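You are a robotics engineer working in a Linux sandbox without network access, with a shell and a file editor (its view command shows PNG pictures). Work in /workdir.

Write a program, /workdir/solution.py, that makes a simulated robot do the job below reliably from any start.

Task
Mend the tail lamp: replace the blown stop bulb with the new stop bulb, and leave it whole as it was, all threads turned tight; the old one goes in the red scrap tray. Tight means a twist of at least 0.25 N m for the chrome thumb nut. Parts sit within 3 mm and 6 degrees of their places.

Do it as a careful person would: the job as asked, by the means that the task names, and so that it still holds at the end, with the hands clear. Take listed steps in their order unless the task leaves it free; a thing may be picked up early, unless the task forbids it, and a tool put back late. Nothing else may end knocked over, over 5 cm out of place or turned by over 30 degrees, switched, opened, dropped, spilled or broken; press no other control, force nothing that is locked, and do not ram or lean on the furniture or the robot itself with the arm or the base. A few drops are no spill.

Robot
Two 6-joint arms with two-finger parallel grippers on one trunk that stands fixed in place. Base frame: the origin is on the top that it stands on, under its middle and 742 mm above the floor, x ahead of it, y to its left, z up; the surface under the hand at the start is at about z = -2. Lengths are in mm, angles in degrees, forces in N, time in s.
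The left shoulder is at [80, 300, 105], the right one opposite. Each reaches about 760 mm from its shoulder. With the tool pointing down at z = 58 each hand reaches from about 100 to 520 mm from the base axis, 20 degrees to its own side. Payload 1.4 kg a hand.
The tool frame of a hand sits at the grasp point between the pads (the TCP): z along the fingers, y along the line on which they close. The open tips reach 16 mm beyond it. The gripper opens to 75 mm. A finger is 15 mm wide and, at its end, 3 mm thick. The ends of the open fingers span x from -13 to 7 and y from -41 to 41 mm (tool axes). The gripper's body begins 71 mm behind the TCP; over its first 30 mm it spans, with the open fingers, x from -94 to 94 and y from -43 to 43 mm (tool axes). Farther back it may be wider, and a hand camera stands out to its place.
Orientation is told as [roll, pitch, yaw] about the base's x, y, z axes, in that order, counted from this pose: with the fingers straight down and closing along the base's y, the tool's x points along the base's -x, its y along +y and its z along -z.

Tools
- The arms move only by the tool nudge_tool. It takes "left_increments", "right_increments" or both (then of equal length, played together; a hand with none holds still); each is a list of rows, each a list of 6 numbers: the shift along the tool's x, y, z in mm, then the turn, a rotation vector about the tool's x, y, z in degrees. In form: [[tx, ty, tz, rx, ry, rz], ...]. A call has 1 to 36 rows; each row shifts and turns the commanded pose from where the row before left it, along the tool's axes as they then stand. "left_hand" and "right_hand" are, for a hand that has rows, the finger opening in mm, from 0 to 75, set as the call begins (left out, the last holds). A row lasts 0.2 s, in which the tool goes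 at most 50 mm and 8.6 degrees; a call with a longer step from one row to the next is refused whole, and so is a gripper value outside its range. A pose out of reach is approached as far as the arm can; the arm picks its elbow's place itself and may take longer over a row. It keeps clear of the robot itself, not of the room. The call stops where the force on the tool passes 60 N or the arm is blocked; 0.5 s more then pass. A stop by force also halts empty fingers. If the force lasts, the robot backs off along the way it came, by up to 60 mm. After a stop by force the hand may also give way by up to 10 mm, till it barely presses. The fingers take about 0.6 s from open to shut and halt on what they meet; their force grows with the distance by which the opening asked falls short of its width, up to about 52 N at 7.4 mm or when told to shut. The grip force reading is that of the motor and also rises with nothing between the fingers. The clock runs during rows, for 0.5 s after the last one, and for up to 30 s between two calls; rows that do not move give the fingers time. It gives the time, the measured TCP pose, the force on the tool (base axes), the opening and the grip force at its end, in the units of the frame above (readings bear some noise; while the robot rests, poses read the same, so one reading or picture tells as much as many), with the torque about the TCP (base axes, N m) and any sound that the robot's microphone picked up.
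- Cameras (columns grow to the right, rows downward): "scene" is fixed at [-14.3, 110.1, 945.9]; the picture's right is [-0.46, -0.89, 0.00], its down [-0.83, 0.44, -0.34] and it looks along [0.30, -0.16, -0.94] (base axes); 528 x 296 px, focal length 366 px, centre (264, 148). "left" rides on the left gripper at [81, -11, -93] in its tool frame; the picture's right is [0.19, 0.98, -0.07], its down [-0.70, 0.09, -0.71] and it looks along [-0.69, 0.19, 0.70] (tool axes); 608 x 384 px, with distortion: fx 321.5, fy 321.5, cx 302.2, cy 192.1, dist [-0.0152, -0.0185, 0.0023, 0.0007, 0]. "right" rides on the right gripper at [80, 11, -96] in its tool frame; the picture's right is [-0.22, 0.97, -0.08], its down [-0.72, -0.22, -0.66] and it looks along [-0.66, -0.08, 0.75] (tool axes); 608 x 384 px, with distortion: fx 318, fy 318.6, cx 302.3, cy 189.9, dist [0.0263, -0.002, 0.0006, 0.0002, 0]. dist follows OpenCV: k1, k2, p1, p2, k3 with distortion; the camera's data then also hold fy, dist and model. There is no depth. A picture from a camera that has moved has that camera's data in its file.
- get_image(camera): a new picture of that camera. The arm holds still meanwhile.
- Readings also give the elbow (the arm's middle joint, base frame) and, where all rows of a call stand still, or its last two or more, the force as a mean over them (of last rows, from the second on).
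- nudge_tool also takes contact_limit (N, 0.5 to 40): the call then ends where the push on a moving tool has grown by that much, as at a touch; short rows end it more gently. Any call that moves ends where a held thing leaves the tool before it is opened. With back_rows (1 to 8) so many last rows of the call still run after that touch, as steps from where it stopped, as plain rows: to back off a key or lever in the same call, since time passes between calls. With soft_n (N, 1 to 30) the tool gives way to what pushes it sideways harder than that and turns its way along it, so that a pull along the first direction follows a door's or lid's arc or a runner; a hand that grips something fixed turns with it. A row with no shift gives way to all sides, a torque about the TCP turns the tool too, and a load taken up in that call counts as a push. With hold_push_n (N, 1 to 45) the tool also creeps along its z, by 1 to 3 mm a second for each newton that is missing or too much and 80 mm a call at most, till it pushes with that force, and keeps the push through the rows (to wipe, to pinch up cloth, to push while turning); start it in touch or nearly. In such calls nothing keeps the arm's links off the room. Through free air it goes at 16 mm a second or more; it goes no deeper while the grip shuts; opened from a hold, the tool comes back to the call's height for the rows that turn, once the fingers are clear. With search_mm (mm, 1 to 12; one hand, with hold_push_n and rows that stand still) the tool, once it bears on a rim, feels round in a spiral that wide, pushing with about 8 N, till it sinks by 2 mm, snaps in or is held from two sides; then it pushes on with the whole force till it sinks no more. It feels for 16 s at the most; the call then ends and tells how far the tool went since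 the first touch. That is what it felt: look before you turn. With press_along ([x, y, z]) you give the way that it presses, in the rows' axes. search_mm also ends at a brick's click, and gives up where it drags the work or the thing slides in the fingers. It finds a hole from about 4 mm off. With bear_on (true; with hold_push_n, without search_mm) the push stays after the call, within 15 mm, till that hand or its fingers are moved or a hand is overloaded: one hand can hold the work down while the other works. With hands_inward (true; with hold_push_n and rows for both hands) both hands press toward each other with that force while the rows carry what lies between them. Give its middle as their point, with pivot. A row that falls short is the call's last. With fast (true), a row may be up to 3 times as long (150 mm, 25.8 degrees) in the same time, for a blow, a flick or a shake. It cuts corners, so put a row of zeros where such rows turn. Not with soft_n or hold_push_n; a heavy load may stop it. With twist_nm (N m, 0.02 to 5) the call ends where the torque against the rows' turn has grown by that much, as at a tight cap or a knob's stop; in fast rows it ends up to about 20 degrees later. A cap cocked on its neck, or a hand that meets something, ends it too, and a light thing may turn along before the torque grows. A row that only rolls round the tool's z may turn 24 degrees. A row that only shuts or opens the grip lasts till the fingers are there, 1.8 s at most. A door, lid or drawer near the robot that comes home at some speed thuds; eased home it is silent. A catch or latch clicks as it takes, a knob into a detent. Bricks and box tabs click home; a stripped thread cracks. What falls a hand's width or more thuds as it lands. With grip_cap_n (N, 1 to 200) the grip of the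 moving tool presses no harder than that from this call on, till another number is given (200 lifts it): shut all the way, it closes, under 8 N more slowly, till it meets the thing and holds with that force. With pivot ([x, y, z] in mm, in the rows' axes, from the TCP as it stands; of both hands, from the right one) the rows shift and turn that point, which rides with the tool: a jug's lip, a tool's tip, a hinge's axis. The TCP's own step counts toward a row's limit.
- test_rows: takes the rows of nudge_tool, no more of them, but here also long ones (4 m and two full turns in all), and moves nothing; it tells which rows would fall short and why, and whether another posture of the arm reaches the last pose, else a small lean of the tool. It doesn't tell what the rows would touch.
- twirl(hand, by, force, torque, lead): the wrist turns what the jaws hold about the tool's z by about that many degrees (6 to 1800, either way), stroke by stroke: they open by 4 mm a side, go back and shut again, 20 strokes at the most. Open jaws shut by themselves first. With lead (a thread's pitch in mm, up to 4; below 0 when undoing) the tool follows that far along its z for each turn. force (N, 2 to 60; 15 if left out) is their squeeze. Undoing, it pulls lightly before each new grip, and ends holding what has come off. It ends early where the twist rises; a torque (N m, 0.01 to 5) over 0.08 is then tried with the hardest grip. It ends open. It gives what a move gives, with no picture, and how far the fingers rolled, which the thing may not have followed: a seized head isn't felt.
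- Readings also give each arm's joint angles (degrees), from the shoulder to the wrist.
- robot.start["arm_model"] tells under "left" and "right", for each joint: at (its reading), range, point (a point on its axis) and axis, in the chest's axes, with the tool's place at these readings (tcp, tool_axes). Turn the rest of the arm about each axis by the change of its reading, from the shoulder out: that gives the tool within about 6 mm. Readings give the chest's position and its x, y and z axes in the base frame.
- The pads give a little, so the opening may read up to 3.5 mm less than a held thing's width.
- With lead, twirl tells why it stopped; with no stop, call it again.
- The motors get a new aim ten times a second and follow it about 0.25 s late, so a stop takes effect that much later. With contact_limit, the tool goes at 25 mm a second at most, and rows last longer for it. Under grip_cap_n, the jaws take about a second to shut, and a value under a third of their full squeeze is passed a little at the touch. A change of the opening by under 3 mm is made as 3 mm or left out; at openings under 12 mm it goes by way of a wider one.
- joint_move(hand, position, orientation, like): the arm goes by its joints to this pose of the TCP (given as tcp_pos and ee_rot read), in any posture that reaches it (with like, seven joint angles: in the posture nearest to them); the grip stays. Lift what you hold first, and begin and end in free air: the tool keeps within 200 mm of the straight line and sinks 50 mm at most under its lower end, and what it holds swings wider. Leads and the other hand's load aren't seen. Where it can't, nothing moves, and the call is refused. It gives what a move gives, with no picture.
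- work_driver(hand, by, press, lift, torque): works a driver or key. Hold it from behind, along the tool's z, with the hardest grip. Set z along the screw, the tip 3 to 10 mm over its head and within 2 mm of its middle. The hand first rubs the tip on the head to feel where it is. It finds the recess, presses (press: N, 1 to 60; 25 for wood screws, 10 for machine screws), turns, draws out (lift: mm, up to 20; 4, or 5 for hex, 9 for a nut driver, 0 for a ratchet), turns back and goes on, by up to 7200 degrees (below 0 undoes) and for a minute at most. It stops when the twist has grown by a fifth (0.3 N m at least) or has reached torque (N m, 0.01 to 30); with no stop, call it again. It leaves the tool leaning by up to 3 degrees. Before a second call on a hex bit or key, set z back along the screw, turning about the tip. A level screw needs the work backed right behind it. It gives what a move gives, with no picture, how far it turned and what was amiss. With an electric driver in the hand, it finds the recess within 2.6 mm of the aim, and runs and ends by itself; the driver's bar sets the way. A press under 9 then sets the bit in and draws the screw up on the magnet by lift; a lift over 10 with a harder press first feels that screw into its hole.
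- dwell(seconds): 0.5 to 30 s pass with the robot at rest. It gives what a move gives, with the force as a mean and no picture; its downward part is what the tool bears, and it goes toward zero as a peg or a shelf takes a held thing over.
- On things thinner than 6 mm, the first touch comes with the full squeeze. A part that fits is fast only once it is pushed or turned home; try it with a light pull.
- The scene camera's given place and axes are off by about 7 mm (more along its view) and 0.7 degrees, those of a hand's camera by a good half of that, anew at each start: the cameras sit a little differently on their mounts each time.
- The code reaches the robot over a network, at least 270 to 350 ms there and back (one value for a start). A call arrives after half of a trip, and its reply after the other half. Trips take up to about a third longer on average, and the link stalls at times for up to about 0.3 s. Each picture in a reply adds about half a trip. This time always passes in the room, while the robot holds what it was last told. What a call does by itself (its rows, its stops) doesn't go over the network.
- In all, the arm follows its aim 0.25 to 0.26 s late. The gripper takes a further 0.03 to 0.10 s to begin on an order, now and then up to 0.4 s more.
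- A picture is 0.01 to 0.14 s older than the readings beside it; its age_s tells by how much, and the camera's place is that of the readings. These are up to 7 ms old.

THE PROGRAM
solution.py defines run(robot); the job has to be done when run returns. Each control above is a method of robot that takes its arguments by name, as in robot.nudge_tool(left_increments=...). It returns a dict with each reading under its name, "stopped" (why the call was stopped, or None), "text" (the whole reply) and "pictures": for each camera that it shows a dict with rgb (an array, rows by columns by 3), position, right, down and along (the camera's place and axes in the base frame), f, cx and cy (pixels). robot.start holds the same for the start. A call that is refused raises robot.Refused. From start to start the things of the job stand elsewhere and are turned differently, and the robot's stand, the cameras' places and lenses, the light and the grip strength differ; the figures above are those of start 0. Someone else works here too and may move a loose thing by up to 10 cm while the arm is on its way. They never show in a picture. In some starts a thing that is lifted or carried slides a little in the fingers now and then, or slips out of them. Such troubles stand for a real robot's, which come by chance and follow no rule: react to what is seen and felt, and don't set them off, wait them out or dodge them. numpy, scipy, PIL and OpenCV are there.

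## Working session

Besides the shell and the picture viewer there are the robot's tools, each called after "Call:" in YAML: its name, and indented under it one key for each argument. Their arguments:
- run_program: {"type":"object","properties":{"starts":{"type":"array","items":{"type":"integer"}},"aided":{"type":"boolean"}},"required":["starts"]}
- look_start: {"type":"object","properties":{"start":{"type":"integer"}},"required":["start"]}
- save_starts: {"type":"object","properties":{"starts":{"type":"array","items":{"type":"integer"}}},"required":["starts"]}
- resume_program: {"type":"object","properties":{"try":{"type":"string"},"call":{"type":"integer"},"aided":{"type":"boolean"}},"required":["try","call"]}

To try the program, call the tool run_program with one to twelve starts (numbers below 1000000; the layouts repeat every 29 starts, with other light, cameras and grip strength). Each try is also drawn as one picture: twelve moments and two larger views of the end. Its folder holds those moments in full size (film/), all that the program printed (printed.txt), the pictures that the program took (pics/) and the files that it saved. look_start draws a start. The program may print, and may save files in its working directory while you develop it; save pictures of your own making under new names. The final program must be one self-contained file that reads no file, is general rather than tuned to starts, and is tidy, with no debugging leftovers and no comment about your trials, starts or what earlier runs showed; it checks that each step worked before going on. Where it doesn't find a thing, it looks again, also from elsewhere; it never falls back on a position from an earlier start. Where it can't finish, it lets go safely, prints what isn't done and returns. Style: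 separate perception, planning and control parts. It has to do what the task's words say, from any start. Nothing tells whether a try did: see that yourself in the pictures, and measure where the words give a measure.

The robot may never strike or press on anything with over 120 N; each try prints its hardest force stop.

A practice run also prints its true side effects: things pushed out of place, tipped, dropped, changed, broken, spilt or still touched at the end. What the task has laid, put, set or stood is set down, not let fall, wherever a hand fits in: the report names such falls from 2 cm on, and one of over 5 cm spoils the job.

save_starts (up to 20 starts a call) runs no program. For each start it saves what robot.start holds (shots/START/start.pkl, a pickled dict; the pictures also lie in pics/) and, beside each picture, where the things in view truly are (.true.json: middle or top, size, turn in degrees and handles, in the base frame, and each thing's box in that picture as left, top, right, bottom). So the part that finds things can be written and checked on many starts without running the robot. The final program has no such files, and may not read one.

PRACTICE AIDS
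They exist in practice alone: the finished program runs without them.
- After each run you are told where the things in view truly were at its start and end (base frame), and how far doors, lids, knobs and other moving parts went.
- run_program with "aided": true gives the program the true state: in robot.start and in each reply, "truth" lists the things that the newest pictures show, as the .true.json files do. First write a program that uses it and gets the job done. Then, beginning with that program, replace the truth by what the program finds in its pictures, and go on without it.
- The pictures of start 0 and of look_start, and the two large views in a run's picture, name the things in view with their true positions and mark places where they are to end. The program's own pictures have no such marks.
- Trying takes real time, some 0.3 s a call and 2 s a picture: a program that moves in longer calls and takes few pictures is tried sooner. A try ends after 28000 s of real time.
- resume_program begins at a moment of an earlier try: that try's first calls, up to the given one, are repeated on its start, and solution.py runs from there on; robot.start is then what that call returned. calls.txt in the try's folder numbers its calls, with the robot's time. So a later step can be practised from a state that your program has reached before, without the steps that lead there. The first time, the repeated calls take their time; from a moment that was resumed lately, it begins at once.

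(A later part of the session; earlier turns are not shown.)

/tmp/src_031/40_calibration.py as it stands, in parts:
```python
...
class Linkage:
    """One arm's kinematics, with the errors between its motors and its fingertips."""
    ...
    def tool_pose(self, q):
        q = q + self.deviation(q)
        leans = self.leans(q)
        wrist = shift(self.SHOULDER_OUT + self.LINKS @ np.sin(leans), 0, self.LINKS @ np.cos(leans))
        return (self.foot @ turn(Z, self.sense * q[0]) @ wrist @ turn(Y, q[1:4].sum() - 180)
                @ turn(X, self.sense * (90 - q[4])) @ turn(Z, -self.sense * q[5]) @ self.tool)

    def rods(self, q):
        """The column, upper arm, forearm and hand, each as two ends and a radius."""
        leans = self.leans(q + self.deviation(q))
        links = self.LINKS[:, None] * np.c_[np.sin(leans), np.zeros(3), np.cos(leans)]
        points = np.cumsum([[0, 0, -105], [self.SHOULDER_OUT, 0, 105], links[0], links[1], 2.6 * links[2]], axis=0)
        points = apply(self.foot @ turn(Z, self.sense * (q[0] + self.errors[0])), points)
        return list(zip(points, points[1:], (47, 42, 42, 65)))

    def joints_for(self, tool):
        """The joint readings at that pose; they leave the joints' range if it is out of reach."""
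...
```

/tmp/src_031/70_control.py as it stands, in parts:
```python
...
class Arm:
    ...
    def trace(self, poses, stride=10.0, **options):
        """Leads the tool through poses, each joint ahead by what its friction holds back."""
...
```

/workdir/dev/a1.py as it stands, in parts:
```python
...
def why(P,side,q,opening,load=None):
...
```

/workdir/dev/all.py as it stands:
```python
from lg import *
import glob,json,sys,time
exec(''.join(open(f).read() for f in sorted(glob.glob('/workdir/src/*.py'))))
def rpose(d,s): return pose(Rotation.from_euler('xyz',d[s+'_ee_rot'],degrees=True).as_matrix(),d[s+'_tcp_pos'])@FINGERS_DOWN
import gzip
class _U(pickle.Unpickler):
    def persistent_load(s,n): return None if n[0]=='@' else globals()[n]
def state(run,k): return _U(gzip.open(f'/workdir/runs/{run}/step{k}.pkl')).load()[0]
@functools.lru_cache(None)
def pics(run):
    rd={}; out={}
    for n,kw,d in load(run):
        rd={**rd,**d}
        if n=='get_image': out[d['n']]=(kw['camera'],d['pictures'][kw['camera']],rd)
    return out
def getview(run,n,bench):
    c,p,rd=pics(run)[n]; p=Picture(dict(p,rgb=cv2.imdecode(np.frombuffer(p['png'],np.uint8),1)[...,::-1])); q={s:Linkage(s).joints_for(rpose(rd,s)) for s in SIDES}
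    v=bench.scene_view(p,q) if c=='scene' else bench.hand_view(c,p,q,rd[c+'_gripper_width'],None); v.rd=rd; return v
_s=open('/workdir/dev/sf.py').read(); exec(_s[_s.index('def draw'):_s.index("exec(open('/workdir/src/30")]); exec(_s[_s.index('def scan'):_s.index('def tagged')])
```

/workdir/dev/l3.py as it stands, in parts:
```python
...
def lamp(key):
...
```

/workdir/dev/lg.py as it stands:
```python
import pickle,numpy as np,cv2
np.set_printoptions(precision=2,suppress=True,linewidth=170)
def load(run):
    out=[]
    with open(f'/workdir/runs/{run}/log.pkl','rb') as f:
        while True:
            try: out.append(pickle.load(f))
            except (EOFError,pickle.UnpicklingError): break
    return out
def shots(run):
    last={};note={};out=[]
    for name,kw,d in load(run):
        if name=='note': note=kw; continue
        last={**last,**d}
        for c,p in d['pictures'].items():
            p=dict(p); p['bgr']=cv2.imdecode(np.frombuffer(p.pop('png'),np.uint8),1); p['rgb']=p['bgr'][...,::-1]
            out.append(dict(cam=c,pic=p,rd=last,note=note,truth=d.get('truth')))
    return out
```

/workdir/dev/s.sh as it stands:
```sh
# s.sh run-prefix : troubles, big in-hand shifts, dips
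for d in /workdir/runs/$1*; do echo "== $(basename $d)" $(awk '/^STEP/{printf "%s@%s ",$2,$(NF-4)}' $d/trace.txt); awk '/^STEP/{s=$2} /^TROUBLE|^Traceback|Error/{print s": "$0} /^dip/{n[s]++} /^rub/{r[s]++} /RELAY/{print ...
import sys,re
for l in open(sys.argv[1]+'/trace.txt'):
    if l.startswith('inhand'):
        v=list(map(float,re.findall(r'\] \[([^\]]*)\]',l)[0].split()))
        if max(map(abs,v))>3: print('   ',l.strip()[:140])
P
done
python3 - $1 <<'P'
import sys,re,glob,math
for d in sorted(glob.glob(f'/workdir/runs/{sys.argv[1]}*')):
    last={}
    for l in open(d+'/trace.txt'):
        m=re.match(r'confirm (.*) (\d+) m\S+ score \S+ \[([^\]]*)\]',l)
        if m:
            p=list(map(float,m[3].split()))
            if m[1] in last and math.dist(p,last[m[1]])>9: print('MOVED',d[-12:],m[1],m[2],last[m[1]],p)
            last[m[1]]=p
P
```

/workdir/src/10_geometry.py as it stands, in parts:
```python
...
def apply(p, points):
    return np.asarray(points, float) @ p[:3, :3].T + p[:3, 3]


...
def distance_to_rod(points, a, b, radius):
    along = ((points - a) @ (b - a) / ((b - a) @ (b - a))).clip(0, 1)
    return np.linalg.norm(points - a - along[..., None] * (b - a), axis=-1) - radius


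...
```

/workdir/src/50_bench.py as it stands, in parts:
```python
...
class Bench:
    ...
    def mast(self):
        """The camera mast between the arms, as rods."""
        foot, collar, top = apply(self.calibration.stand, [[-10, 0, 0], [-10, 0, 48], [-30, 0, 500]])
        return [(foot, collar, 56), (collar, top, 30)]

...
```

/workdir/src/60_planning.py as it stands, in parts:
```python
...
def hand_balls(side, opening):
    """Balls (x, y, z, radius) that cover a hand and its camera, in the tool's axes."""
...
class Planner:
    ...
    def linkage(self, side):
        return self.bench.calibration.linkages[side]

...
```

Call:
run_program:
  starts: [188,202,175,177,180,184,186,191]
  aided: true

```text
start 188: the program ran to its end; ended at 1805 s after 635 calls; force stops 0; side effects: none; picture: runs/033_start188/film.png
truly, at the start (base frame, mm): amber tail lens middle [281.0, 10.0, 63.0], turned -89.0 degrees; red tail lens middle [282.0, -74.0, 63.0], turned -89.0 degrees; chrome lamp surround middle [282.0, -32.0, 51.0], turned -89.0 degrees; new stop bulb middle [416.0, -175.0, 1.0], turned -82.0 degrees; chrome thumb nut middle [279.0, 90.0, 65.0], turned -37.0 degrees; chrome thumb nut middle [284.0, -154.0, 64.0], turned -89.0 degrees; red scrap tray inside top [304.0, 145.0, -5.0], turned -157.0 degrees; spares block middle [283.0, -366.0, 3.0], turned -32.0 degrees; red scrap tray middle [304.0, 145.0, 4.0], turned -157.0 degrees; tail lamp leaflet middle [600.0, -163.0, 115.0], turned -89.0 degrees; bearing grease tub middle [592.0, 607.0, 32.0], turned -78.0 degrees; primer aerosol middle [656.0, -653.0, 95.0], turned -92.0 degrees
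truly, at the end (base frame, mm): amber tail lens middle [281.0, 10.0, 63.0], turned -89.0 degrees; red tail lens middle [283.0, -74.0, 63.0], turned -89.0 degrees; chrome lamp surround middle [282.0, -33.0, 51.0], turned -89.0 degrees; chrome thumb nut middle [279.0, 90.0, 64.0], turned 4.0 degrees; chrome thumb nut middle [284.0, -154.0, 64.0], turned -157.0 degrees; blown stop bulb middle [318.0, 144.0, 6.0], turned -75.0 degrees; red scrap tray inside top [304.0, 145.0, -5.0], turned -157.0 degrees; spares block middle [283.0, -366.0, 3.0], turned -32.0 degrees; red scrap tray middle [304.0, 145.0, 4.0], turned -157.0 degrees

start 202: the program ran to its end; ended at 1528 s after 499 calls; force stops 0; side effects: none; picture: runs/033_start202/film.png
truly, at the start (base frame, mm): amber tail lens middle [294.0, 100.0, 65.0], turned -134.0 degrees; red tail lens middle [238.0, 43.0, 65.0], turned -134.0 degrees; chrome lamp surround middle [266.0, 72.0, 54.0], turned -134.0 degrees; new stop bulb middle [87.0, 2.0, 7.0], turned 172.0 degrees; chrome thumb nut middle [347.0, 154.0, 66.0], turned 90.0 degrees; chrome thumb nut middle [186.0, -11.0, 66.0], turned 36.0 degrees; red scrap tray inside top [501.0, 284.0, 0.0], turned -144.0 degrees; red scrap tray middle [501.0, 284.0, 9.0], turned -144.0 degrees; tail lamp leaflet middle [412.0, -113.0, 125.0], turned -116.0 degrees; spares block middle [98.0, -141.0, 27.0], turned 83.0 degrees
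truly, at the end (base frame, mm): amber tail lens middle [294.0, 100.0, 65.0], turned -134.0 degrees; red tail lens middle [239.0, 43.0, 65.0], turned -135.0 degrees; chrome lamp surround middle [267.0, 72.0, 54.0], turned -135.0 degrees; chrome thumb nut middle [167.0, -38.0, 4.0], turned -138.0 degrees; blown stop bulb middle [499.0, 285.0, 11.0], turned 78.0 degrees; red scrap tray inside top [506.0, 284.0, 0.0], turned -144.0 degrees; insulating tape roll middle [196.0, -504.0, 7.0], turned -111.0 degrees; primer aerosol middle [102.0, -633.0, 96.0], turned -147.0 degrees; spares block middle [98.0, -141.0, 27.0], turned 83.0 degrees; red scrap tray middle [506.0, 284.0, 9.0], turned -144.0 degrees; tail lamp leaflet middle [412.0, -113.0, 125.0], turned -116.0 degrees
Not done: put back the nut at the red end, and what follows it (the nut at the red end is no longer where it was).

start 175: the program ran to its end; ended at 952 s after 323 calls; force stops 0; side effects: none; picture: runs/033_start175/film.png
truly, at the start (base frame, mm): amber tail lens middle [207.0, 160.0, 67.0], turned -97.0 degrees; red tail lens middle [197.0, 80.0, 67.0], turned -97.0 degrees; chrome lamp surround middle [202.0, 120.0, 56.0], turned -97.0 degrees; new stop bulb middle [140.0, 141.0, 8.0], turned 125.0 degrees; chrome thumb nut middle [217.0, 236.0, 68.0], turned 50.0 degrees; chrome thumb nut middle [187.0, 4.0, 68.0], turned -97.0 degrees; red scrap tray inside top [247.0, 306.0, 2.0], turned 127.0 degrees; red scrap tray middle [247.0, 306.0, 11.0], turned 127.0 degrees; insulating tape roll middle [455.0, -453.0, 6.0], turned -87.0 degrees; primer aerosol middle [437.0, -555.0, 98.0], turned -100.0 degrees; tail lamp leaflet middle [466.0, 80.0, 129.0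], turned -88.0 degrees; spares block middle [151.0, -220.0, 9.0], turned -98.0 degrees; bearing grease tub middle [612.0, 607.0, 37.0], turned -17.0 degrees
truly, at the end (base frame, mm): amber tail lens middle [207.0, 160.0, 67.0], turned -97.0 degrees; red tail lens middle [273.0, -95.0, 16.0], turned -157.0 degrees; chrome lamp surround middle [286.0, 452.0, 2.0], turned -22.0 degrees; new stop bulb middle [140.0, 141.0, 8.0], turned 125.0 degrees; chrome thumb nut middle [313.0, 134.0, 5.0], turned -64.0 degrees; chrome thumb nut middle [167.0, -66.0, 5.0], turned 110.0 degrees; blown stop bulb middle [246.0, 309.0, 13.0], turned 40.0 degrees; red scrap tray inside top [247.0, 306.0, 2.0], turned 127.0 degrees; red scrap tray middle [247.0, 306.0, 11.0], turned 127.0 degrees; spares block middle [151.0, -220.0, 9.0], turned -98.0 degrees; primer aerosol middle [437.0, -555.0, 98.0], turned -100.0 degrees; insulating tape roll middle [455.0, -453.0, 6.0], turned -87.0 degrees
Not done: put in the new bulb, and what follows it (something is in the fingers' way).

start 177: the program ran to its end; ended at 1756 s after 713 calls; force stops 0; side effects: none; picture: runs/033_start177/film.png
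truly, at the start (base frame, mm): amber tail lens middle [187.0, 231.0, 66.0], turned -77.0 degrees; red tail lens middle [205.0, 150.0, 66.0], turned -77.0 degrees; chrome lamp surround middle [196.0, 191.0, 54.0], turned -77.0 degrees; new stop bulb middle [363.0, -104.0, 5.0], turned 80.0 degrees; chrome thumb nut middle [223.0, 74.0, 67.0], turned 126.0 degrees; red scrap tray inside top [148.0, 510.0, -2.0], turned -63.0 degrees; tail lamp leaflet middle [492.0, 232.0, 125.0], turned -72.0 degrees; primer aerosol middle [619.0, -351.0, 95.0], turned -42.0 degrees; insulating tape roll middle [613.0, -240.0, 3.0], turned -56.0 degrees; spares block middle [263.0, -55.0, 25.0], turned -40.0 degrees; red scrap tray middle [148.0, 510.0, 7.0], turned -63.0 degrees
truly, at the end (base frame, mm): amber tail lens middle [187.0, 231.0, 66.0], turned -77.0 degrees; red tail lens middle [205.0, 151.0, 66.0], turned -77.0 degrees; chrome lamp surround middle [196.0, 192.0, 54.0], turned -77.0 degrees; chrome thumb nut middle [169.0, 308.0, 66.0], turned 167.0 degrees; chrome thumb nut middle [223.0, 74.0, 66.0], turned 30.0 degrees; blown stop bulb middle [152.0, 508.0, 9.0], turned 60.0 degrees; red scrap tray inside top [147.0, 513.0, -2.0], turned -63.0 degrees; red scrap tray middle [147.0, 513.0, 7.0], turned -63.0 degrees; tail lamp leaflet middle [492.0, 232.0, 125.0], turned -72.0 degrees; spares block middle [263.0, -55.0, 25.0], turned -40.0 degrees

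start 180: the program ran to its end; ended at 1815 s after 650 calls; force stops 0; side effects: none; picture: runs/033_start180/film.png
truly, at the start (base frame, mm): amber tail lens middle [193.0, 211.0, 72.0], turned -99.0 degrees; red tail lens middle [180.0, 127.0, 72.0], turned -99.0 degrees; chrome lamp surround middle [186.0, 169.0, 60.0], turned -99.0 degrees; new stop bulb middle [263.0, -37.0, 10.0], turned 62.0 degrees; chrome thumb nut middle [205.0, 291.0, 73.0], turned 40.0 degrees; chrome thumb nut middle [167.0, 46.0, 73.0], turned -99.0 degrees; red scrap tray inside top [243.0, 350.0, 3.0], turned 165.0 degrees; insulating tape roll middle [439.0, -357.0, 9.0], turned 49.0 degrees; red scrap tray middle [243.0, 350.0, 11.0], turned 165.0 degrees; tail lamp leaflet middle [442.0, 236.0, 122.0], turned -85.0 degrees; primer aerosol middle [401.0, -461.0, 92.0], turned -122.0 degrees; spares block middle [157.0, -88.0, 31.0], turned -134.0 degrees
truly, at the end (base frame, mm): amber tail lens middle [193.0, 211.0, 72.0], turned -99.0 degrees; red tail lens middle [179.0, 126.0, 72.0], turned -99.0 degrees; chrome lamp surround middle [186.0, 168.0, 60.0], turned -99.0 degrees; chrome thumb nut middle [205.0, 291.0, 73.0], turned -59.0 degrees; chrome thumb nut middle [167.0, 46.0, 73.0], turned -120.0 degrees; blown stop bulb middle [226.0, 365.0, 14.0], turned 168.0 degrees; red scrap tray inside top [243.0, 350.0, 3.0], turned 165.0 degrees; red scrap tray middle [243.0, 350.0, 11.0], turned 165.0 degrees; primer aerosol middle [401.0, -461.0, 92.0], turned -122.0 degrees; insulating tape roll middle [439.0, -357.0, 9.0], turned 49.0 degrees; tail lamp leaflet middle [442.0, 236.0, 122.0], turned -85.0 degrees; spares block middle [157.0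, -88.0, 31.0], turned -134.0 degrees

start 184: the program ran to its end; ended at 1709 s after 581 calls; force stops 0; side effects: none; picture: runs/033_start184/film.png
truly, at the start (base frame, mm): amber tail lens middle [295.0, -44.0, 59.0], turned -104.0 degrees; red tail lens middle [277.0, -118.0, 59.0], turned -104.0 degrees; chrome lamp surround middle [286.0, -81.0, 49.0], turned -104.0 degrees; new stop bulb middle [340.0, -72.0, 4.0], turned -93.0 degrees; chrome thumb nut middle [312.0, 26.0, 61.0], turned 109.0 degrees; chrome thumb nut middle [260.0, -188.0, 61.0], turned -170.0 degrees; red scrap tray inside top [407.0, 213.0, -2.0], turned -109.0 degrees; red scrap tray middle [407.0, 213.0, 6.0], turned -109.0 degrees; tail lamp leaflet middle [572.0, -127.0, 130.0], turned -98.0 degrees; spares block middle [182.0, -416.0, 5.0], turned -123.0 degrees; insulating tape roll middle [473.0, -627.0, 4.0], turned -144.0 degrees; bearing grease tub middle [716.0, 451.0, 35.0], turned -76.0 degrees
truly, at the end (base frame, mm): amber tail lens middle [295.0, -44.0, 59.0], turned -104.0 degrees; red tail lens middle [277.0, -118.0, 59.0], turned -104.0 degrees; chrome lamp surround middle [286.0, -82.0, 49.0], turned -104.0 degrees; chrome thumb nut middle [312.0, 26.0, 60.0], turned 91.0 degrees; chrome thumb nut middle [260.0, -188.0, 60.0], turned -122.0 degrees; blown stop bulb middle [401.0, 205.0, 8.0], turned -20.0 degrees; red scrap tray inside top [407.0, 213.0, -2.0], turned -109.0 degrees; spares block middle [183.0, -416.0, 5.0], turned -123.0 degrees; red scrap tray middle [407.0, 213.0, 6.0], turned -109.0 degrees; insulating tape roll middle [473.0, -627.0, 4.0], turned -144.0 degrees

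start 186: the program ran to its end; ended at 1700 s after 612 calls; force stops 0; side effects: none; picture: runs/033_start186/film.png
truly, at the start (base frame, mm): amber tail lens middle [273.0, -50.0, 61.0], turned -80.0 degrees; red tail lens middle [286.0, -124.0, 61.0], turned -80.0 degrees; chrome lamp surround middle [279.0, -87.0, 50.0], turned -80.0 degrees; new stop bulb middle [364.0, -222.0, 6.0], turned 8.0 degrees; chrome thumb nut middle [261.0, 20.0, 61.0], turned -80.0 degrees; chrome thumb nut middle [298.0, -194.0, 61.0], turned -80.0 degrees; red scrap tray inside top [242.0, 202.0, 0.0], turned -93.0 degrees; spares block middle [359.0, -376.0, 7.0], turned -78.0 degrees; red scrap tray middle [242.0, 202.0, 8.0], turned -93.0 degrees; bearing grease tub middle [472.0, 543.0, 41.0], turned -15.0 degrees; tail lamp leaflet middle [536.0, -32.0, 126.0], turned -76.0 degrees
truly, at the end (base frame, mm): amber tail lens middle [273.0, -50.0, 61.0], turned -80.0 degrees; red tail lens middle [286.0, -124.0, 61.0], turned -80.0 degrees; chrome lamp surround middle [279.0, -88.0, 50.0], turned -80.0 degrees; chrome thumb nut middle [261.0, 20.0, 61.0], turned -104.0 degrees; chrome thumb nut middle [298.0, -194.0, 61.0], turned 4.0 degrees; blown stop bulb middle [242.0, 201.0, 10.0], turned 18.0 degrees; red scrap tray inside top [243.0, 206.0, 0.0], turned -93.0 degrees; spares block middle [359.0, -376.0, 7.0], turned -78.0 degrees; red scrap tray middle [243.0, 206.0, 8.0], turned -93.0 degrees; bearing grease tub middle [472.0, 543.0, 41.0], turned -15.0 degrees

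start 191: the program ran to its end; ended at 1779 s after 609 calls; force stops 0; side effects: none; picture: runs/033_start191/film.png
truly, at the start (base frame, mm): amber tail lens middle [217.0, 36.0, 64.0], turned -93.0 degrees; red tail lens middle [213.0, -45.0, 64.0], turned -93.0 degrees; chrome lamp surround middle [215.0, -4.0, 52.0], turned -93.0 degrees; new stop bulb middle [296.0, -110.0, 5.0], turned 23.0 degrees; chrome thumb nut middle [221.0, 113.0, 66.0], turned -164.0 degrees; chrome thumb nut middle [209.0, -121.0, 64.0], turned -93.0 degrees; red scrap tray inside top [217.0, 188.0, -2.0], turned 82.0 degrees; red scrap tray middle [217.0, 188.0, 7.0], turned 82.0 degrees; tail lamp leaflet middle [430.0, -9.0, 118.0], turned -92.0 degrees; insulating tape roll middle [516.0, -547.0, 4.0], turned -41.0 degrees; bearing grease tub middle [544.0, 578.0, 36.0], turned -86.0 degrees; primer aerosol middle [502.0, -642.0, 87.0], turned -72.0 degrees
truly, at the end (base frame, mm): amber tail lens middle [217.0, 36.0, 64.0], turned -93.0 degrees; red tail lens middle [213.0, -45.0, 64.0], turned -93.0 degrees; chrome lamp surround middle [215.0, -5.0, 52.0], turned -93.0 degrees; chrome thumb nut middle [221.0, 113.0, 64.0], turned -131.0 degrees; chrome thumb nut middle [209.0, -121.0, 64.0], turned 85.0 degrees; blown stop bulb middle [216.0, 190.0, 9.0], turned -41.0 degrees; red scrap tray inside top [217.0, 188.0, -2.0], turned 82.0 degrees; spares block middle [199.0, -315.0, 24.0], turned 126.0 degrees; red scrap tray middle [217.0, 188.0, 7.0], turned 82.0 degrees; primer aerosol middle [502.0, -642.0, 87.0], turned -72.0 degrees; insulating tape roll middle [516.0, -547.0, 4.0], turned -41.0 degrees
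```

```bash
cd /workdir; sh dev/s.sh 033 | grep -v -e inhand -e 'MOVED.*new bulb' | cut -c1-120; awk '/^STEP 9/,0' runs/033_start202/trace.txt | grep -v -e '^  #' -e '^sight' | cut -c1-160 | head -24; awk '/^STEP 6/,0' runs/033_start175/trace.txt | grep -e carry -e contact -e confirm | cut -c1-190 | head -16
```

```text
== 033_start175 0@0 1@40 2@121 3@196 4@220 5@238 6@267
6: TROUBLE 279 something is in the fingers' way
6: TROUBLE 289 something is in the fingers' way
6: TROUBLE 299 something is in the fingers' way
6: TROUBLE 309 something is in the fingers' way
6: TROUBLE 321 something is in the fingers' way

== 033_start177 0@0 1@32 2@175 3@245 4@263 5@286 6@306 7@350 8@381 9@409 10@516 11@712
dips6=1/1 dips7=1/ dips8=1/ dips9=1/ dips10=2/1 
== 033_start180 0@0 1@38 2@112 3@180 4@208 5@230 6@268 7@345 8@378 9@409 10@538 11@649
5: TROUBLE 262 the left arm was held up
5: TROUBLE 264 the left arm was held up
6: RELAY
dips6=1/1 dips7=1/1 dips8=1/ dips9=4/3 dips10=2/1 
== 033_start184 0@0 1@43 2@106 3@167 4@190 5@208 6@237 7@333 8@364 9@395 10@481 11@580
6: RELAY
6: TROUBLE 243 the new bulb is no longer where it was
6: TROUBLE 249 the new bulb is no longer where it was
6: TROUBLE 255 the new bulb is no longer where it was
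6: TROUBLE 261 the new bulb is no longer where it was
dips6=1/ dips7=1/1 dips8=1/ dips9=1/ dips10=1/1 
== 033_start186 0@0 1@39 2@108 3@189 4@208 5@228 6@254 7@345 8@380 9@414 10@517 11@611
6: RELAY
dips6=3/2 dips7=1/ dips8=1/ dips9=1/ dips10=1/ 
== 033_start188 0@0 1@37 2@113 3@192 4@216 5@239 6@267 7@337 8@369 9@410 10@518 11@634
6: RELAY
dips6=1/1 dips7=1/ dips8=1/1 dips9=2/1 dips10=2/1 
== 033_start191 0@0 1@39 2@101 3@178 4@202 5@224 6@250 7@324 8@356 9@393 10@500 11@608
6: RELAY
dips6=1/1 dips7=1/1 dips8=1/1 dips9=1/ dips10=1/ 
== 033_start202 0@0 1@39 2@110 3@183 4@204 5@227 6@248 7@324 8@350 9@422
2: #179 >> stopped in row 13 (right hand): the held thing left the tool; the commanded pose is now the measured one
2: TROUBLE 179 the nut at the red end slipped out of the fingers
2: TROUBLE TROUBLE 179 the nut at the red end slipped out of the fingers
6: RELAY
9: RELAY
9: TROUBLE 440 something is in the fingers' way
9: TROUBLE 455 the nut at the red end is no longer where it was
9: TROUBLE 469 the nut at the red end is no longer where it was
9: TROUBLE 483 the nut at the red end is no longer where it was
9: TROUBLE 497 the nut at the red end is no longer where it was
dips6=1/1 dips7=1/ dips8=4/4 
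STEP 9 put back the nut at the red end call 422 t 1139.5 cpu 208
inseat nut at the red end 426 m0.17/44 NO [-0.37  0.22  7.76 -0.27 -0.19 -0.  ]  ERR [18.9 27.3 70. ] ttilt 180
inseat nut at the red end 430 m0.14/59 NO [ 0.03  0.02  3.09  0.02  0.05 -0.  ]  ERR [18.4 27.2 65.4] ttilt 180
inseat nut at the red end 432 m0.09/63 NO [-0.07  0.09  1.11 -0.01 -0.01  0.  ]  ERR [18.6 27.2 63.4] ttilt 180
hunt nut at the red end [426, 430, 432] [177.2 -39.6  17. ] tilt 175.8 yaw -170.3  ERR [-1.2 -1.3  2.3] ttilt 180 77 s; truth [(array([410., 199.,   7.]), 0), (
carry nut at the red end right 20.6 RELAY [174.6 -41.4  21. ] tilt 16.6 yaw 40.7 35.8 s
confirm nut at the red end 434 m0.54/110 score 0.86 [176.8 -38.9  16.2] tilt 176.2 yaw -140.4 [-0.4  0.7 -0.8]  ERR [-1.7 -0.6  1.5] ttilt 180
  settled [-2.24 -1.31  1.4   0.51 -0.52  0.07]
TROUBLE 440 something is in the fingers' way
inseat nut at the red end 444 m0.14/46 NO [-0.25  0.11  6.71 -0.1  -0.11  0.  ]  ERR [18.8 27.4 68.9] ttilt 180
inseat nut at the red end 448 m0.14/58 NO [-0.01  0.16  3.02 -0.06  0.04 -0.  ]  ERR [18.6 27.1 65.2] ttilt 180
inseat nut at the red end 450 m0.14/53 NO [-0.08 -0.04  5.14  0.13 -0.09  0.  ]  ERR [18.5 27.4 67.4] ttilt 180
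hunt nut at the red end [444, 448, 450] [179.8 -41.1  19.2] tilt 177.5 yaw -52.6  ERR [ 1.1 -2.8  4.5] ttilt 180 80 s; truth [(array([410., 199.,   7.]), 0), (a
carry nut at the red end left 21.4 RELAY [179.7 -41.   23.7] tilt 2.5 yaw -112.6 39.4 s
confirm nut at the red end 455 m0.59/11 score 0.0 NO [179.8 -41.1  19.2] tilt 177.5 yaw 67.4  
TROUBLE 455 the nut at the red end is no longer where it was
inseat nut at the red end 460 m0.11/56 NO [-0.01  0.3   7.87 -0.07  0.03  0.  ]  ERR [18.8 27.1 70.1] ttilt 180
inseat nut at the red end 462 m0.17/58 NO [-0.    0.09  2.87  0.02 -0.12  0.  ]  ERR [18.6 27.2 65.1] ttilt 180
inseat nut at the red end 464 m0.17/61 NO [0.1  0.05 0.68 0.04 0.04 0.  ]  ERR [18.5 27.2 62.9] ttilt 180
hunt nut at the red end [460, 462, 464] [180.2 -42.1  20.6] tilt 178.2 yaw -123.1  ERR [ 1.5 -3.6  5.9] ttilt 180 78 s; truth [(array([410., 199.,   7.]), 0), (
carry nut at the red end left 21.8 RELAY [180.1 -42.   25.1] tilt 1.8 yaw -153.1 35.6 s
confirm nut at the red end 469 m0.00/0 score 0.0 NO [180.2 -42.1  20.6] tilt 178.2 yaw 26.9  
TROUBLE 469 the nut at the red end is no longer where it was
inseat nut at the red end 474 m0.11/51 NO [-0.18  0.25  8.26 -0.08 -0.06 -0.  ]  ERR [18.9 27.3 70.4] ttilt 180
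confirm new bulb 270 m0.58 score 0.86 [140.3 136.2  10.9] tilt 80.9 yaw -111.9  ERR [ 0.2 -1.9 -1.1] ttilt 81
carry new bulb left 24.6 direct [139.2 133.7  17.4] tilt 22.9 yaw -114.1 0.1 s
confirm new bulb 273 m0.69/89 score 0.61 [139.2 137.   11.5] tilt 80.8 yaw -114.1 [-1.1  0.7  0.6]  ERR [-0.8 -1.2 -0.4] ttilt 81
  #277 nudge contact_limit=10 left=7 t=852.3 [109.9 114.1  31.1] [   1.    16.6 -110.5] [ 0.6 -0.7  1.8] w 36.5 0.1 >> left hand out of reach, approached as far as the arm can: row 4 (row 4:
  #278 nudge contact_limit=10 left=4 t=853.4 [109.9 114.2  30.8] [   1.    16.6 -110.5] [0.2 0.2 0.9] w 36.5 0.0 >> left hand out of reach, approached as far as the arm can: row 1 (row 1: th
confirm new bulb 282 m0.57 score 0.89 [140.4 136.   10.6] tilt 81.0 yaw -108.7  ERR [ 0.4 -2.2 -1.3] ttilt 81
carry new bulb left 49.6 direct [139.3 133.5  17.1] tilt 23.0 yaw -114.5 0.1 s
confirm new bulb 285 m0.69/89 score 0.52 [139.1 137.1  11.7] tilt 80.8 yaw -114.5 [-1.3  1.1  1.1]  ERR [-0.9 -1.1 -0.3] ttilt 81
  #287 nudge contact_limit=10 left=6 t=874.1 [110.6 115.4  31.1] [   1.3   17.1 -110.4] [ 0.1 -0.6  0.6] w 38.6 0.2 >> left hand out of reach, approached as far as the arm can: row 4 (row 4:
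  #288 nudge contact_limit=10 left=4 t=875.1 [110.6 115.4  31.1] [   1.3   17.1 -110.4] [0.1 0.6 0.9] w 38.6 0.0 >> left hand out of reach, approached as far as the arm can: row 1 (row 1: th
confirm new bulb 292 m0.55 score 0.89 [140.6 135.8  10.5] tilt 81.0 yaw -109.2  ERR [ 0.6 -2.4 -1.4] ttilt 81
carry new bulb left 74.5 direct [139.4 133.3  17. ] tilt 23.0 yaw -114.9 0.1 s
confirm new bulb 295 m0.65/92 score 0.6 [139.  137.   11.7] tilt 80.9 yaw -114.9 [-1.5  1.3  1.2]  ERR [-0.9 -1.2 -0.3] ttilt 81
  #297 nudge contact_limit=10 left=6 t=895.8 [111.1 114.   32.9] [   1.3   17.2 -110.5] [-0.1  0.6  0.5] w 37.8 0.0 >> left hand out of reach, approached as far as the arm can: row 3 (row 3:
  #298 nudge contact_limit=10 left=4 t=896.8 [111.1 114.   32.9] [   1.3   17.2 -110.5] [-0.1 -0.3  1.3] w 37.8 0.1 >> left hand out of reach, approached as far as the arm can: row 1 (row 1:
confirm new bulb 302 m0.56 score 0.89 [140.5 135.8  10.6] tilt 81.0 yaw -108.6  ERR [ 0.5 -2.4 -1.3] ttilt 81
```

```bash
cd /workdir && grep -h 'out of reach' runs/0[23]*/trace.txt | sed 's/.*>> //; s/[0-9.]\+/N/g' | cut -c1-330 | sort | uniq -c | sort -rn | head -5; grep -c 'out of reach' runs/0[23]*/trace.txt | grep -v ':0'; grep -E '^  #(274|275|276|277|319) ' runs/033_start175/trace.txt | cut -c1-520; grep -E '^  #(260|261|262|263|264) ' runs/033_start180/trace.txt | cut -c1-330; awk '/^STEP 6/,/^STEP 7/' runs/033_start184/trace.txt | grep -e carry -e confirm -e NOCOL | cut -c1-150 | head -20
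```

```text
     12 left hand out of reach, approached as far as the arm can: row N (row N: the arm would meet the robot's body; short by N mm and N degrees)
      1 right hand out of reach, approached as far as the arm can: row N (row N: the arm would meet the robot's body; short by N mm and N degrees)
      1 left hand out of reach, approached as far as the arm can: row N (row N: joint N at its end (N is at the shoulder); short by N mm and N degrees)
runs/028_start120/trace.txt:1
runs/033_start175/trace.txt:10
runs/033_start180/trace.txt:3
  #274 nudge left=3 t=847.6 [111.1 113.5  45.1] [   1.5   17.1 -110.5] [-0.3 -1.6  0.5] w 36.5 0.2 
  #275 nudge left=3 t=849.1 [111.7 115.8  44.4] [   1.3   17.4 -110.6] [-0.8 -1.8 -2.5] w 36.5 0.1 
  #276 nudge left=3 t=850.6 [110.7 116.2  45.6] [   1.    17.  -110.4] [-0.3 -0.2 -1. ] w 36.5 0.0 
  #277 nudge contact_limit=10 left=7 t=852.3 [109.9 114.1  31.1] [   1.    16.6 -110.5] [ 0.6 -0.7  1.8] w 36.5 0.1 >> left hand out of reach, approached as far as the arm can: row 4 (row 4: the arm would meet the robot's body; short by 4.0 mm and 0.0 degrees)
  #319 nudge contact_limit=10 left=7 t=941.6 [110.2 112.5  30.9] [   1.3   16.8 -110.1] [0.  0.  1.7] w 36.3 0.1 >> left hand out of reach, approached as far as the arm can: row 5 (row 5: the arm would meet the robot's body; short by 6.0 mm and 0.0 degrees)
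  #260 nudge left=11 t=795.7 [239.  349.9 120.2] [ -5.2 -45.8 -15.2] [ 0.  -0.2 -1.2] w 38.1 0.0 
  #261 nudge left=7 left_hand=75.0 t=798.2 [183.5 359.  139.2] [  0.7  -7.1 -16.9] [-0.7  0.4 -1.4] w 75.1 0.2 
  #262 nudge left=7 t=800.7 [183.  360.6 167.2] [  0.4  -7.3 -16.5] [-1.4  0.3 -2.6] w 75.1 0.0 
  #263 nudge left=10 t=802.2 [179.1 380.4 176.4] [-0.7 -6.4  3.2] [-1.4 -2.4 -2.9] w 75.1 0.1 >> left hand out of reach, approached as far as the arm can: row 3 (row 3: joint 4 at its end (1 is at the shoulder); short by 5.0 mm and 4.0 degrees)
  #264 nudge left=1 t=803.2 [178.5 379.2 176.8] [-0.8 -6.3  3. ] [1.3 1.2 1.1] w 75.1 0.0 
confirm new bulb 240 m0.60 score 0.56 [361.4 -56.5  11.4] tilt 81.1 yaw 30.0  ERR [0.8 0.5 0.1] ttilt 81
carry new bulb right 42.4 RELAY [361.4 -56.4  18.4] tilt 0.1 yaw 7.0 7.1 s
confirm new bulb 243 m0.00/0 score 0.0 NO [361.4 -56.5  11.4] tilt 81.1 yaw 27.0  
confirm new bulb 246 m0.59 score 0.55 [361.5 -56.6  11.4] tilt 81.1 yaw 30.0  ERR [0.9 0.3 0.1] ttilt 81
carry new bulb right 42.4 RELAY [361.5 -56.6  18.4] tilt 0.1 yaw 7.2 6.5 s
confirm new bulb 249 m0.00/0 score 0.0 NO [361.5 -56.6  11.4] tilt 81.1 yaw 27.2  
confirm new bulb 252 m0.58 score 0.46 [361.7 -56.4  11.2] tilt 81.1 yaw 25.0  ERR [ 1.   0.6 -0.1] ttilt 81
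carry new bulb right 42.4 RELAY [361.7 -56.4  18.2] tilt 0.1 yaw 26.9 6.9 s
confirm new bulb 255 m0.65/11 score 0.0 NO [361.7 -56.4  11.2] tilt 81.1 yaw 26.9  
confirm new bulb 258 m0.61 score 0.52 [361.6 -56.4  11.1] tilt 81.1 yaw 30.0  ERR [ 1.   0.5 -0.2] ttilt 81
carry new bulb right 42.5 RELAY [361.6 -56.4  18.1] tilt 0.1 yaw 7.3 6.6 s
confirm new bulb 261 m0.00/0 score 0.0 NO [361.6 -56.4  11.1] tilt 81.1 yaw 27.3  
confirm new bulb 264 m0.61 score 0.49 [361.7 -56.4  11. ] tilt 81.1 yaw 25.0  ERR [ 1.   0.6 -0.3] ttilt 81
carry new bulb right 42.5 RELAY [361.7 -56.3  18. ] tilt 0.1 yaw 26.9 6.2 s
confirm new bulb 267 m0.83/17 score 0.0 [362.  -56.4  11. ] tilt 81.1 yaw 26.9 [ 0.4 -0.  -0.1]  ERR [ 1.4  0.5 -0.3] ttilt 81
confirm new bulb 287 m0.70/86 score 0.89 [ 279.2 -337.9   13.2] tilt 81.0 yaw -103.7 [-0.8  2.1  1.8]  ERR [ 0.8 -0.2  1.9] ttilt 81
carry new bulb right 16.3 direct [ 278.5 -341.1   19.4] tilt 28.0 yaw -103.1 0.1 s
confirm new bulb 290 m0.75/76 score 0.87 [ 278.8 -338.    11.7] tilt 81.0 yaw -103.1 [-0.4 -0.1 -1.5]  ERR [ 0.4 -0.3  0.4] ttilt 81
carry new bulb right 6.2 direct [ 288.9 -107.2   71.3] tilt 0.0 yaw -58.7 0.6 s
```

```bash
cd /workdir/dev && grep -E '^  #(43[5-9]|440) ' ../runs/033_start202/trace.txt | cut -c1-170; python3 o.py 033_start202 2 0.8 486x307 434:- 455:- && cp m.png /tmp/a.png && python3 o.py 033_start184 2 0.8 486x307 240:- 243:- && python3 - <<'E'
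import sys; sys.path.insert(0,'/workdir/dev')
from a1 import *
cv2.imwrite('m.png',np.vstack([cv2.imread('/tmp/a.png'),cv2.imread('m.png')]))
for run,k,N,s in (('033_start175',6,277,'left'),('033_start202',9,439,'right')):
    j=state(run,k); P=j.planner; j.bench.lamp.new_bulb.pose=None
    for x in j.bench.lamp.nuts: x.pose=None
    d=next(d for n,kw,d in load(run) if d.get('n')==N); q=Linkage(s).joints_for(rpose(d,s)); print(q,why(P,s,q,37))
    B=hand_balls(s,37); pts=apply(P.linkage(s).tool_pose(q),B[:,:3])
    for r in P.linkage(s).rods(q)[:2]+j.bench.mast():
        g=distance_to_rod(pts,*r)-B[:,3]; print('  ',g.min().round(),B[g.argmin()],pts[g.argmin()])
E
```

```text
  #435 nudge right=4 t=1209.4 [152.6 -20.5  55.7] [ -1.2 -19.2  43.7] [-0.4 -1.1  5.1] w 38.5 0.0 
  #436 nudge right=3 t=1210.8 [152.1 -20.6  54.3] [ -1.1 -19.   43.7] [-3.6 -2.2  4.8] w 38.5 0.1 
  #437 nudge right=3 t=1212.2 [151.7 -20.8  53.2] [ -0.9 -18.6  43.7] [-2.8 -1.9  6. ] w 38.5 0.4 
  #438 nudge contact_limit=10 right=6 t=1213.9 [149.2 -22.6  53.6] [ -0.9 -17.9  44.2] [-1.  -0.7  0.8] w 38.5 0.2 >> stopped in row 4 (right hand): the force on the tool
  #439 nudge contact_limit=10 right=6 t=1215.5 [148.  -22.   51.3] [ -0.4 -18.2  44.2] [-0.6  0.2  0.3] w 38.5 0.0 >> stopped in row 4 (right hand): the force on the tool
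  #440 nudge right=2 t=1216.7 [153.4 -21.5  53.5] [ -1.4 -19.1  43.2] [-1.6 -3.4 -0.7] w 38.5 0.1 
[ 86.6   9.7 121.5  63.7  97.6 -23. ] ('clutter', np.float64(2.9), array([-96. , -42.5, -56. ,   0. ]), array([54. , 52.3, 51.6]))
   73.0 [  86.  -17. -108.   16.] [139.2 176.8 168.7]
   50.0 [  86.  -17. -108.   16.] [139.2 176.8 168.7]
   13.0 [-96.  -42.5 -56.    0. ] [54.  52.3 51.6]
   28.0 [ -72.  -21. -125.   22.] [ 72.   39.7 124.5]
[ 73.6   0.5 120.5  43.2  99.2  28.2] ('surround', np.float64(6.4), array([-29. ,  25.5, -13. ,   0. ]), array([171.3,  -7.6,  68.2]))
   124.0 [  86.   17. -108.   16.] [ 71.6 -99.5 131. ]
   128.0 [  86.   17. -108.   16.] [ 71.6 -99.5 131. ]
   66.0 [  86.   17. -108.   16.] [ 71.6 -99.5 131. ]
   68.0 [  86.   17. -108.   16.] [ 71.6 -99.5 131. ]
```

View /workdir/dev/m.png

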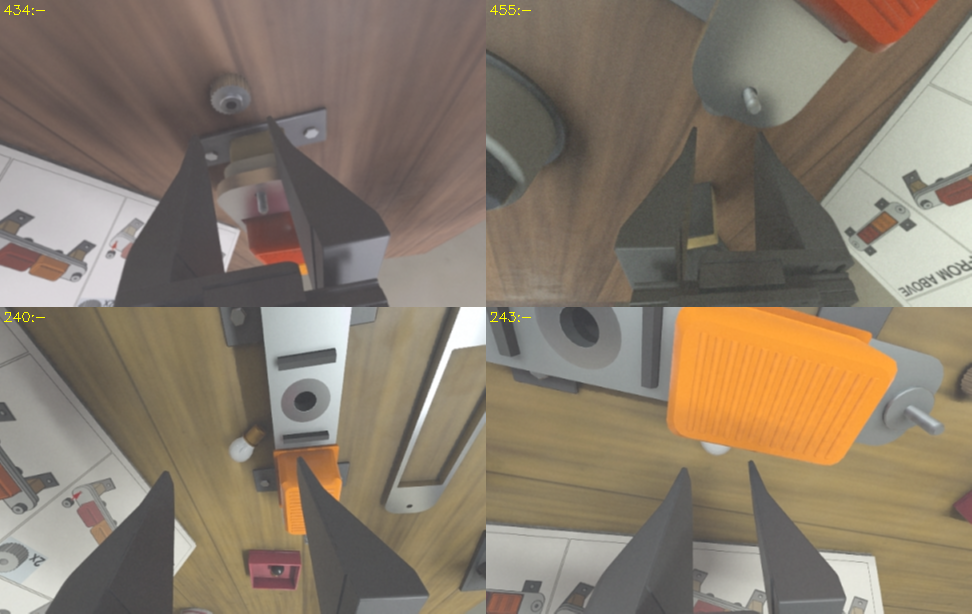

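```bash
cd /workdir/dev && cat > g1.py <<'E'
from a1 import *
import re
R=[]
for f in sorted(glob.glob('/workdir/runs/0[23]*/trace.txt')):
    best=None
    for l in open(f):
        m=re.match(r'  #(\d+) nudge .*?(left|right)=\d+.* t=\S+ \[([^\]]*)\] \[([^\]]*)\] \[[^\]]*\] w (\S+)',l)
        if not m: continue
        s=m[2]; T=rpose({s+'_tcp_pos':list(map(float,m[3].split())),s+'_ee_rot':list(map(float,m[4].split()))},s)
        if T[0,3]>260: continue
        B=hand_balls(s,round(float(m[5]))); pts=apply(T,B[:,:3]); L=Linkage(s)
        g=[(distance_to_rod(pts,*r)-B[:,3]).min().round() for r in [(np.array([-10,0,0.]),np.array([-10,0,48.]),56),(np.array([-10,0,48.]),np.array([-30,0,500.]),30)]+L.rods(L.joints_for(T))[:2]]
        r=(min(g),f.split('/')[-2],m[1],np.array(g),'REFUSED' if 'body' in l else '')
        if r[-1]: print(*r[1:])
        elif best is None or r[0]<best[0]: best=r
    if best: R.append(best)
for r in sorted(R,key=lambda r:r[0])[:10]: print(*r[1:])
E
python3 g1.py
```

```text
028_start120 579 [ 99. 104. 292. 239.] REFUSED
033_start175 277 [-5. 17. 70. 53.] REFUSED
033_start175 278 [-5. 18. 70. 53.] REFUSED
033_start175 287 [-5. 18. 69. 53.] REFUSED
033_start175 288 [-5. 18. 69. 53.] REFUSED
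033_start175 297 [-5. 17. 72. 54.] REFUSED
033_start175 298 [-5. 17. 72. 54.] REFUSED
033_start175 307 [-6. 12. 83. 54.] REFUSED
033_start175 308 [-6. 12. 83. 54.] REFUSED
033_start175 319 [-5. 17. 71. 54.] REFUSED
033_start175 320 [-5. 17. 71. 54.] REFUSED
033_start180 253 [324. 348.  13.  20.] REFUSED
033_start180 255 [324. 348.  12.  20.] REFUSED
033_start175 304 [-5. 13. 88. 55.] 
032_start143 49 [232. 233.  17.   0.] 
033_start177 703 [275. 271.   4.   9.] 
022_start122 567 [277. 271.  40.   8.] 
033_start180 251 [325. 348.  10.  15.] 
032_start144 263 [ 13.  39. 154. 123.] 
033_start202 258 [ 14.  41. 147. 134.] 
032_start133 547 [ 19.  43. 175. 172.] 
020_start116 352 [301. 309.  27.  20.] 
020_start117 262 [20. 38. 36. 41.] 
```

```bash
cd /workdir/dev && awk '/^  #250 /,/^  #259 /' ../runs/033_start180/trace.txt | sed 's/left hand out of reach, approached as far as the arm can//' | cut -c1-215 | grep -v -e ^sight -e ^inhand; grep -h '^release' ../runs/0[23]*/trace.txt | grep -v 'vs seat \[ *-\?[0-9]\.' | python3 -c "
import sys,re,collections
D=collections.defaultdict(list)
for l in sys.stdin:
    m=re.match(r'release (\w+).*? \[([^\]]*)\] tilt (\S+)',l); D[m[1]].append((round(float(m[2].split()[2])),round(float(m[3]))))
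for k,v in D.items(): print(k,len(v),sorted(v)[len(v)//2],sorted(v)[-6:])"; python3 - <<'E'
import sys; sys.path.insert(0,'/workdir/dev')
from a1 import *
for run,N,s in (('033_start180',253,'left'),('033_start177',703,'left'),('033_start180',251,'left')):
    d=next(d for n,kw,d in load(run) if d.get('n')==N); T=rpose(d,s); L=Linkage(s); q=L.joints_for(T); B=hand_balls(s,round(d[s+'_gripper_width'])); pts=apply(T,B[:,:3]); print(q)
    for r in L.rods(q)[:2]:
        g=distance_to_rod(pts,*r)-B[:,3]; print('  ',g.min().round(),B[g.argmin()],pts[g.argmin()])
E
```

```text
  #250 nudge left=11 t=770.8 [236.  351.3 181.9] [ -5.7 -45.  -14.5] [ 1.1 -0.8  1.7] w 24.3 20.9 
  #251 nudge left=7 t=773.1 [235.8 349.   70.3] [ -5.5 -45.4 -15.2] [1.3 0.8 0.6] w 24.3 20.3 
  #252 get_i camera=left 
hover blown bulb [227.6 369.3  34.7] tilt 45.0 yaw 160.0 q [-42. -40. 149.  48.  50. -51.]
  #253 nudge left=4 t=776.3 [237.5 348.9  57.6] [ -5.3 -45.5 -15.4] [-0.9  0.  -0.3] w 24.3 20.7 >> : row 3 (row 3: the arm would meet the robot's body; short by 4.0 mm and 0.0 degrees)
  #254 nudge left=5 t=778.1 [237.2 348.7  57. ] [ -5.3 -45.5 -15.4] [-0.8  0.6  1.1] w 24.3 20.8 
  #255 nudge left=5 t=779.4 [237.2 348.7  57. ] [ -5.3 -45.5 -15.4] [0.  0.7 1.1] w 24.3 21.0 >> : row 2 (row 2: the arm would meet the robot's body; short by 3.0 mm and 0.0 degrees)
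  settled [ 6.06  0.44  6.76 -0.47  0.08  0.69]
  #256 nudge contact_limit=4 left=17 t=783.7 [237.2 348.7  57. ] [ -5.3 -45.5 -15.4] [-0.1  1.5  1.3] w 24.3 21.0 
  #257 nudge contact_limit=4 left=24 t=786.3 [237.  347.8  67.1] [ -6.3 -45.1 -14.7] [-0.8  0.1  1.3] w 24.3 20.7 >> stopped in row 9 (left hand): the force on the tool changed by as much as was asked; the commanded
  #258 nudge contact_limit=4 left=21 t=791.3 [238.6 348.5  57.3] [ -5.6 -45.5 -15.1] [-1.   1.2  1.8] w 24.3 20.5 
release blown bulb [228.5 368.8  54.1] tilt 45.1 yaw 161.3 vs seat [ 55.16 227.25 -17.52]
  #259 nudge left=1 left_hand=38.73 t=792.6 [238.5 348.7  56.6] [ -5.3 -45.6 -15.3] [0.4 0.  0.3] w 38.1 0.0 
nut 79 (1, 0) [(5, 44), (6, 25), (6, 43), (12, 88), (12, 90), (12, 90)]
surround 38 (2, 0) [(2, 0), (2, 0), (2, 0), (3, 0), (4, 0), (17, 1)]
red 43 (2, 0) [(5, 0), (8, 0), (16, 24), (19, 24), (38, 90), (44, 104)]
new 29 (14, 81) [(15, 81), (15, 81), (15, 81), (15, 81), (15, 81), (17, 81)]
blown 34 (32, 47) [(35, 46), (37, 36), (37, 46), (40, 45), (41, 45), (54, 45)]
[-41.7 -39.8 151.6  44.4  49.7 -50.5]
   13.0 [  86.  -17. -108.   16.] [102.5 378.9  72.7]
   20.0 [  86.  -17. -108.   16.] [102.5 378.9  72.7]
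[-39.6 -31.9 139.8  76.6  82.3  54. ]
   4.0 [ -7.5  41.  -46.    0. ] [122.  323.2 123.4]
   9.0 [ -7.5  41.  -46.    0. ] [122.  323.2 123.4]
[-42.2 -40.3 148.8  48.3  49.5 -51. ]
   10.0 [  86.  -17. -108.   16.] [100.8 378.9  85.7]
   15.0 [  86.  -17. -108.   16.] [100.8 378.9  85.7]
```

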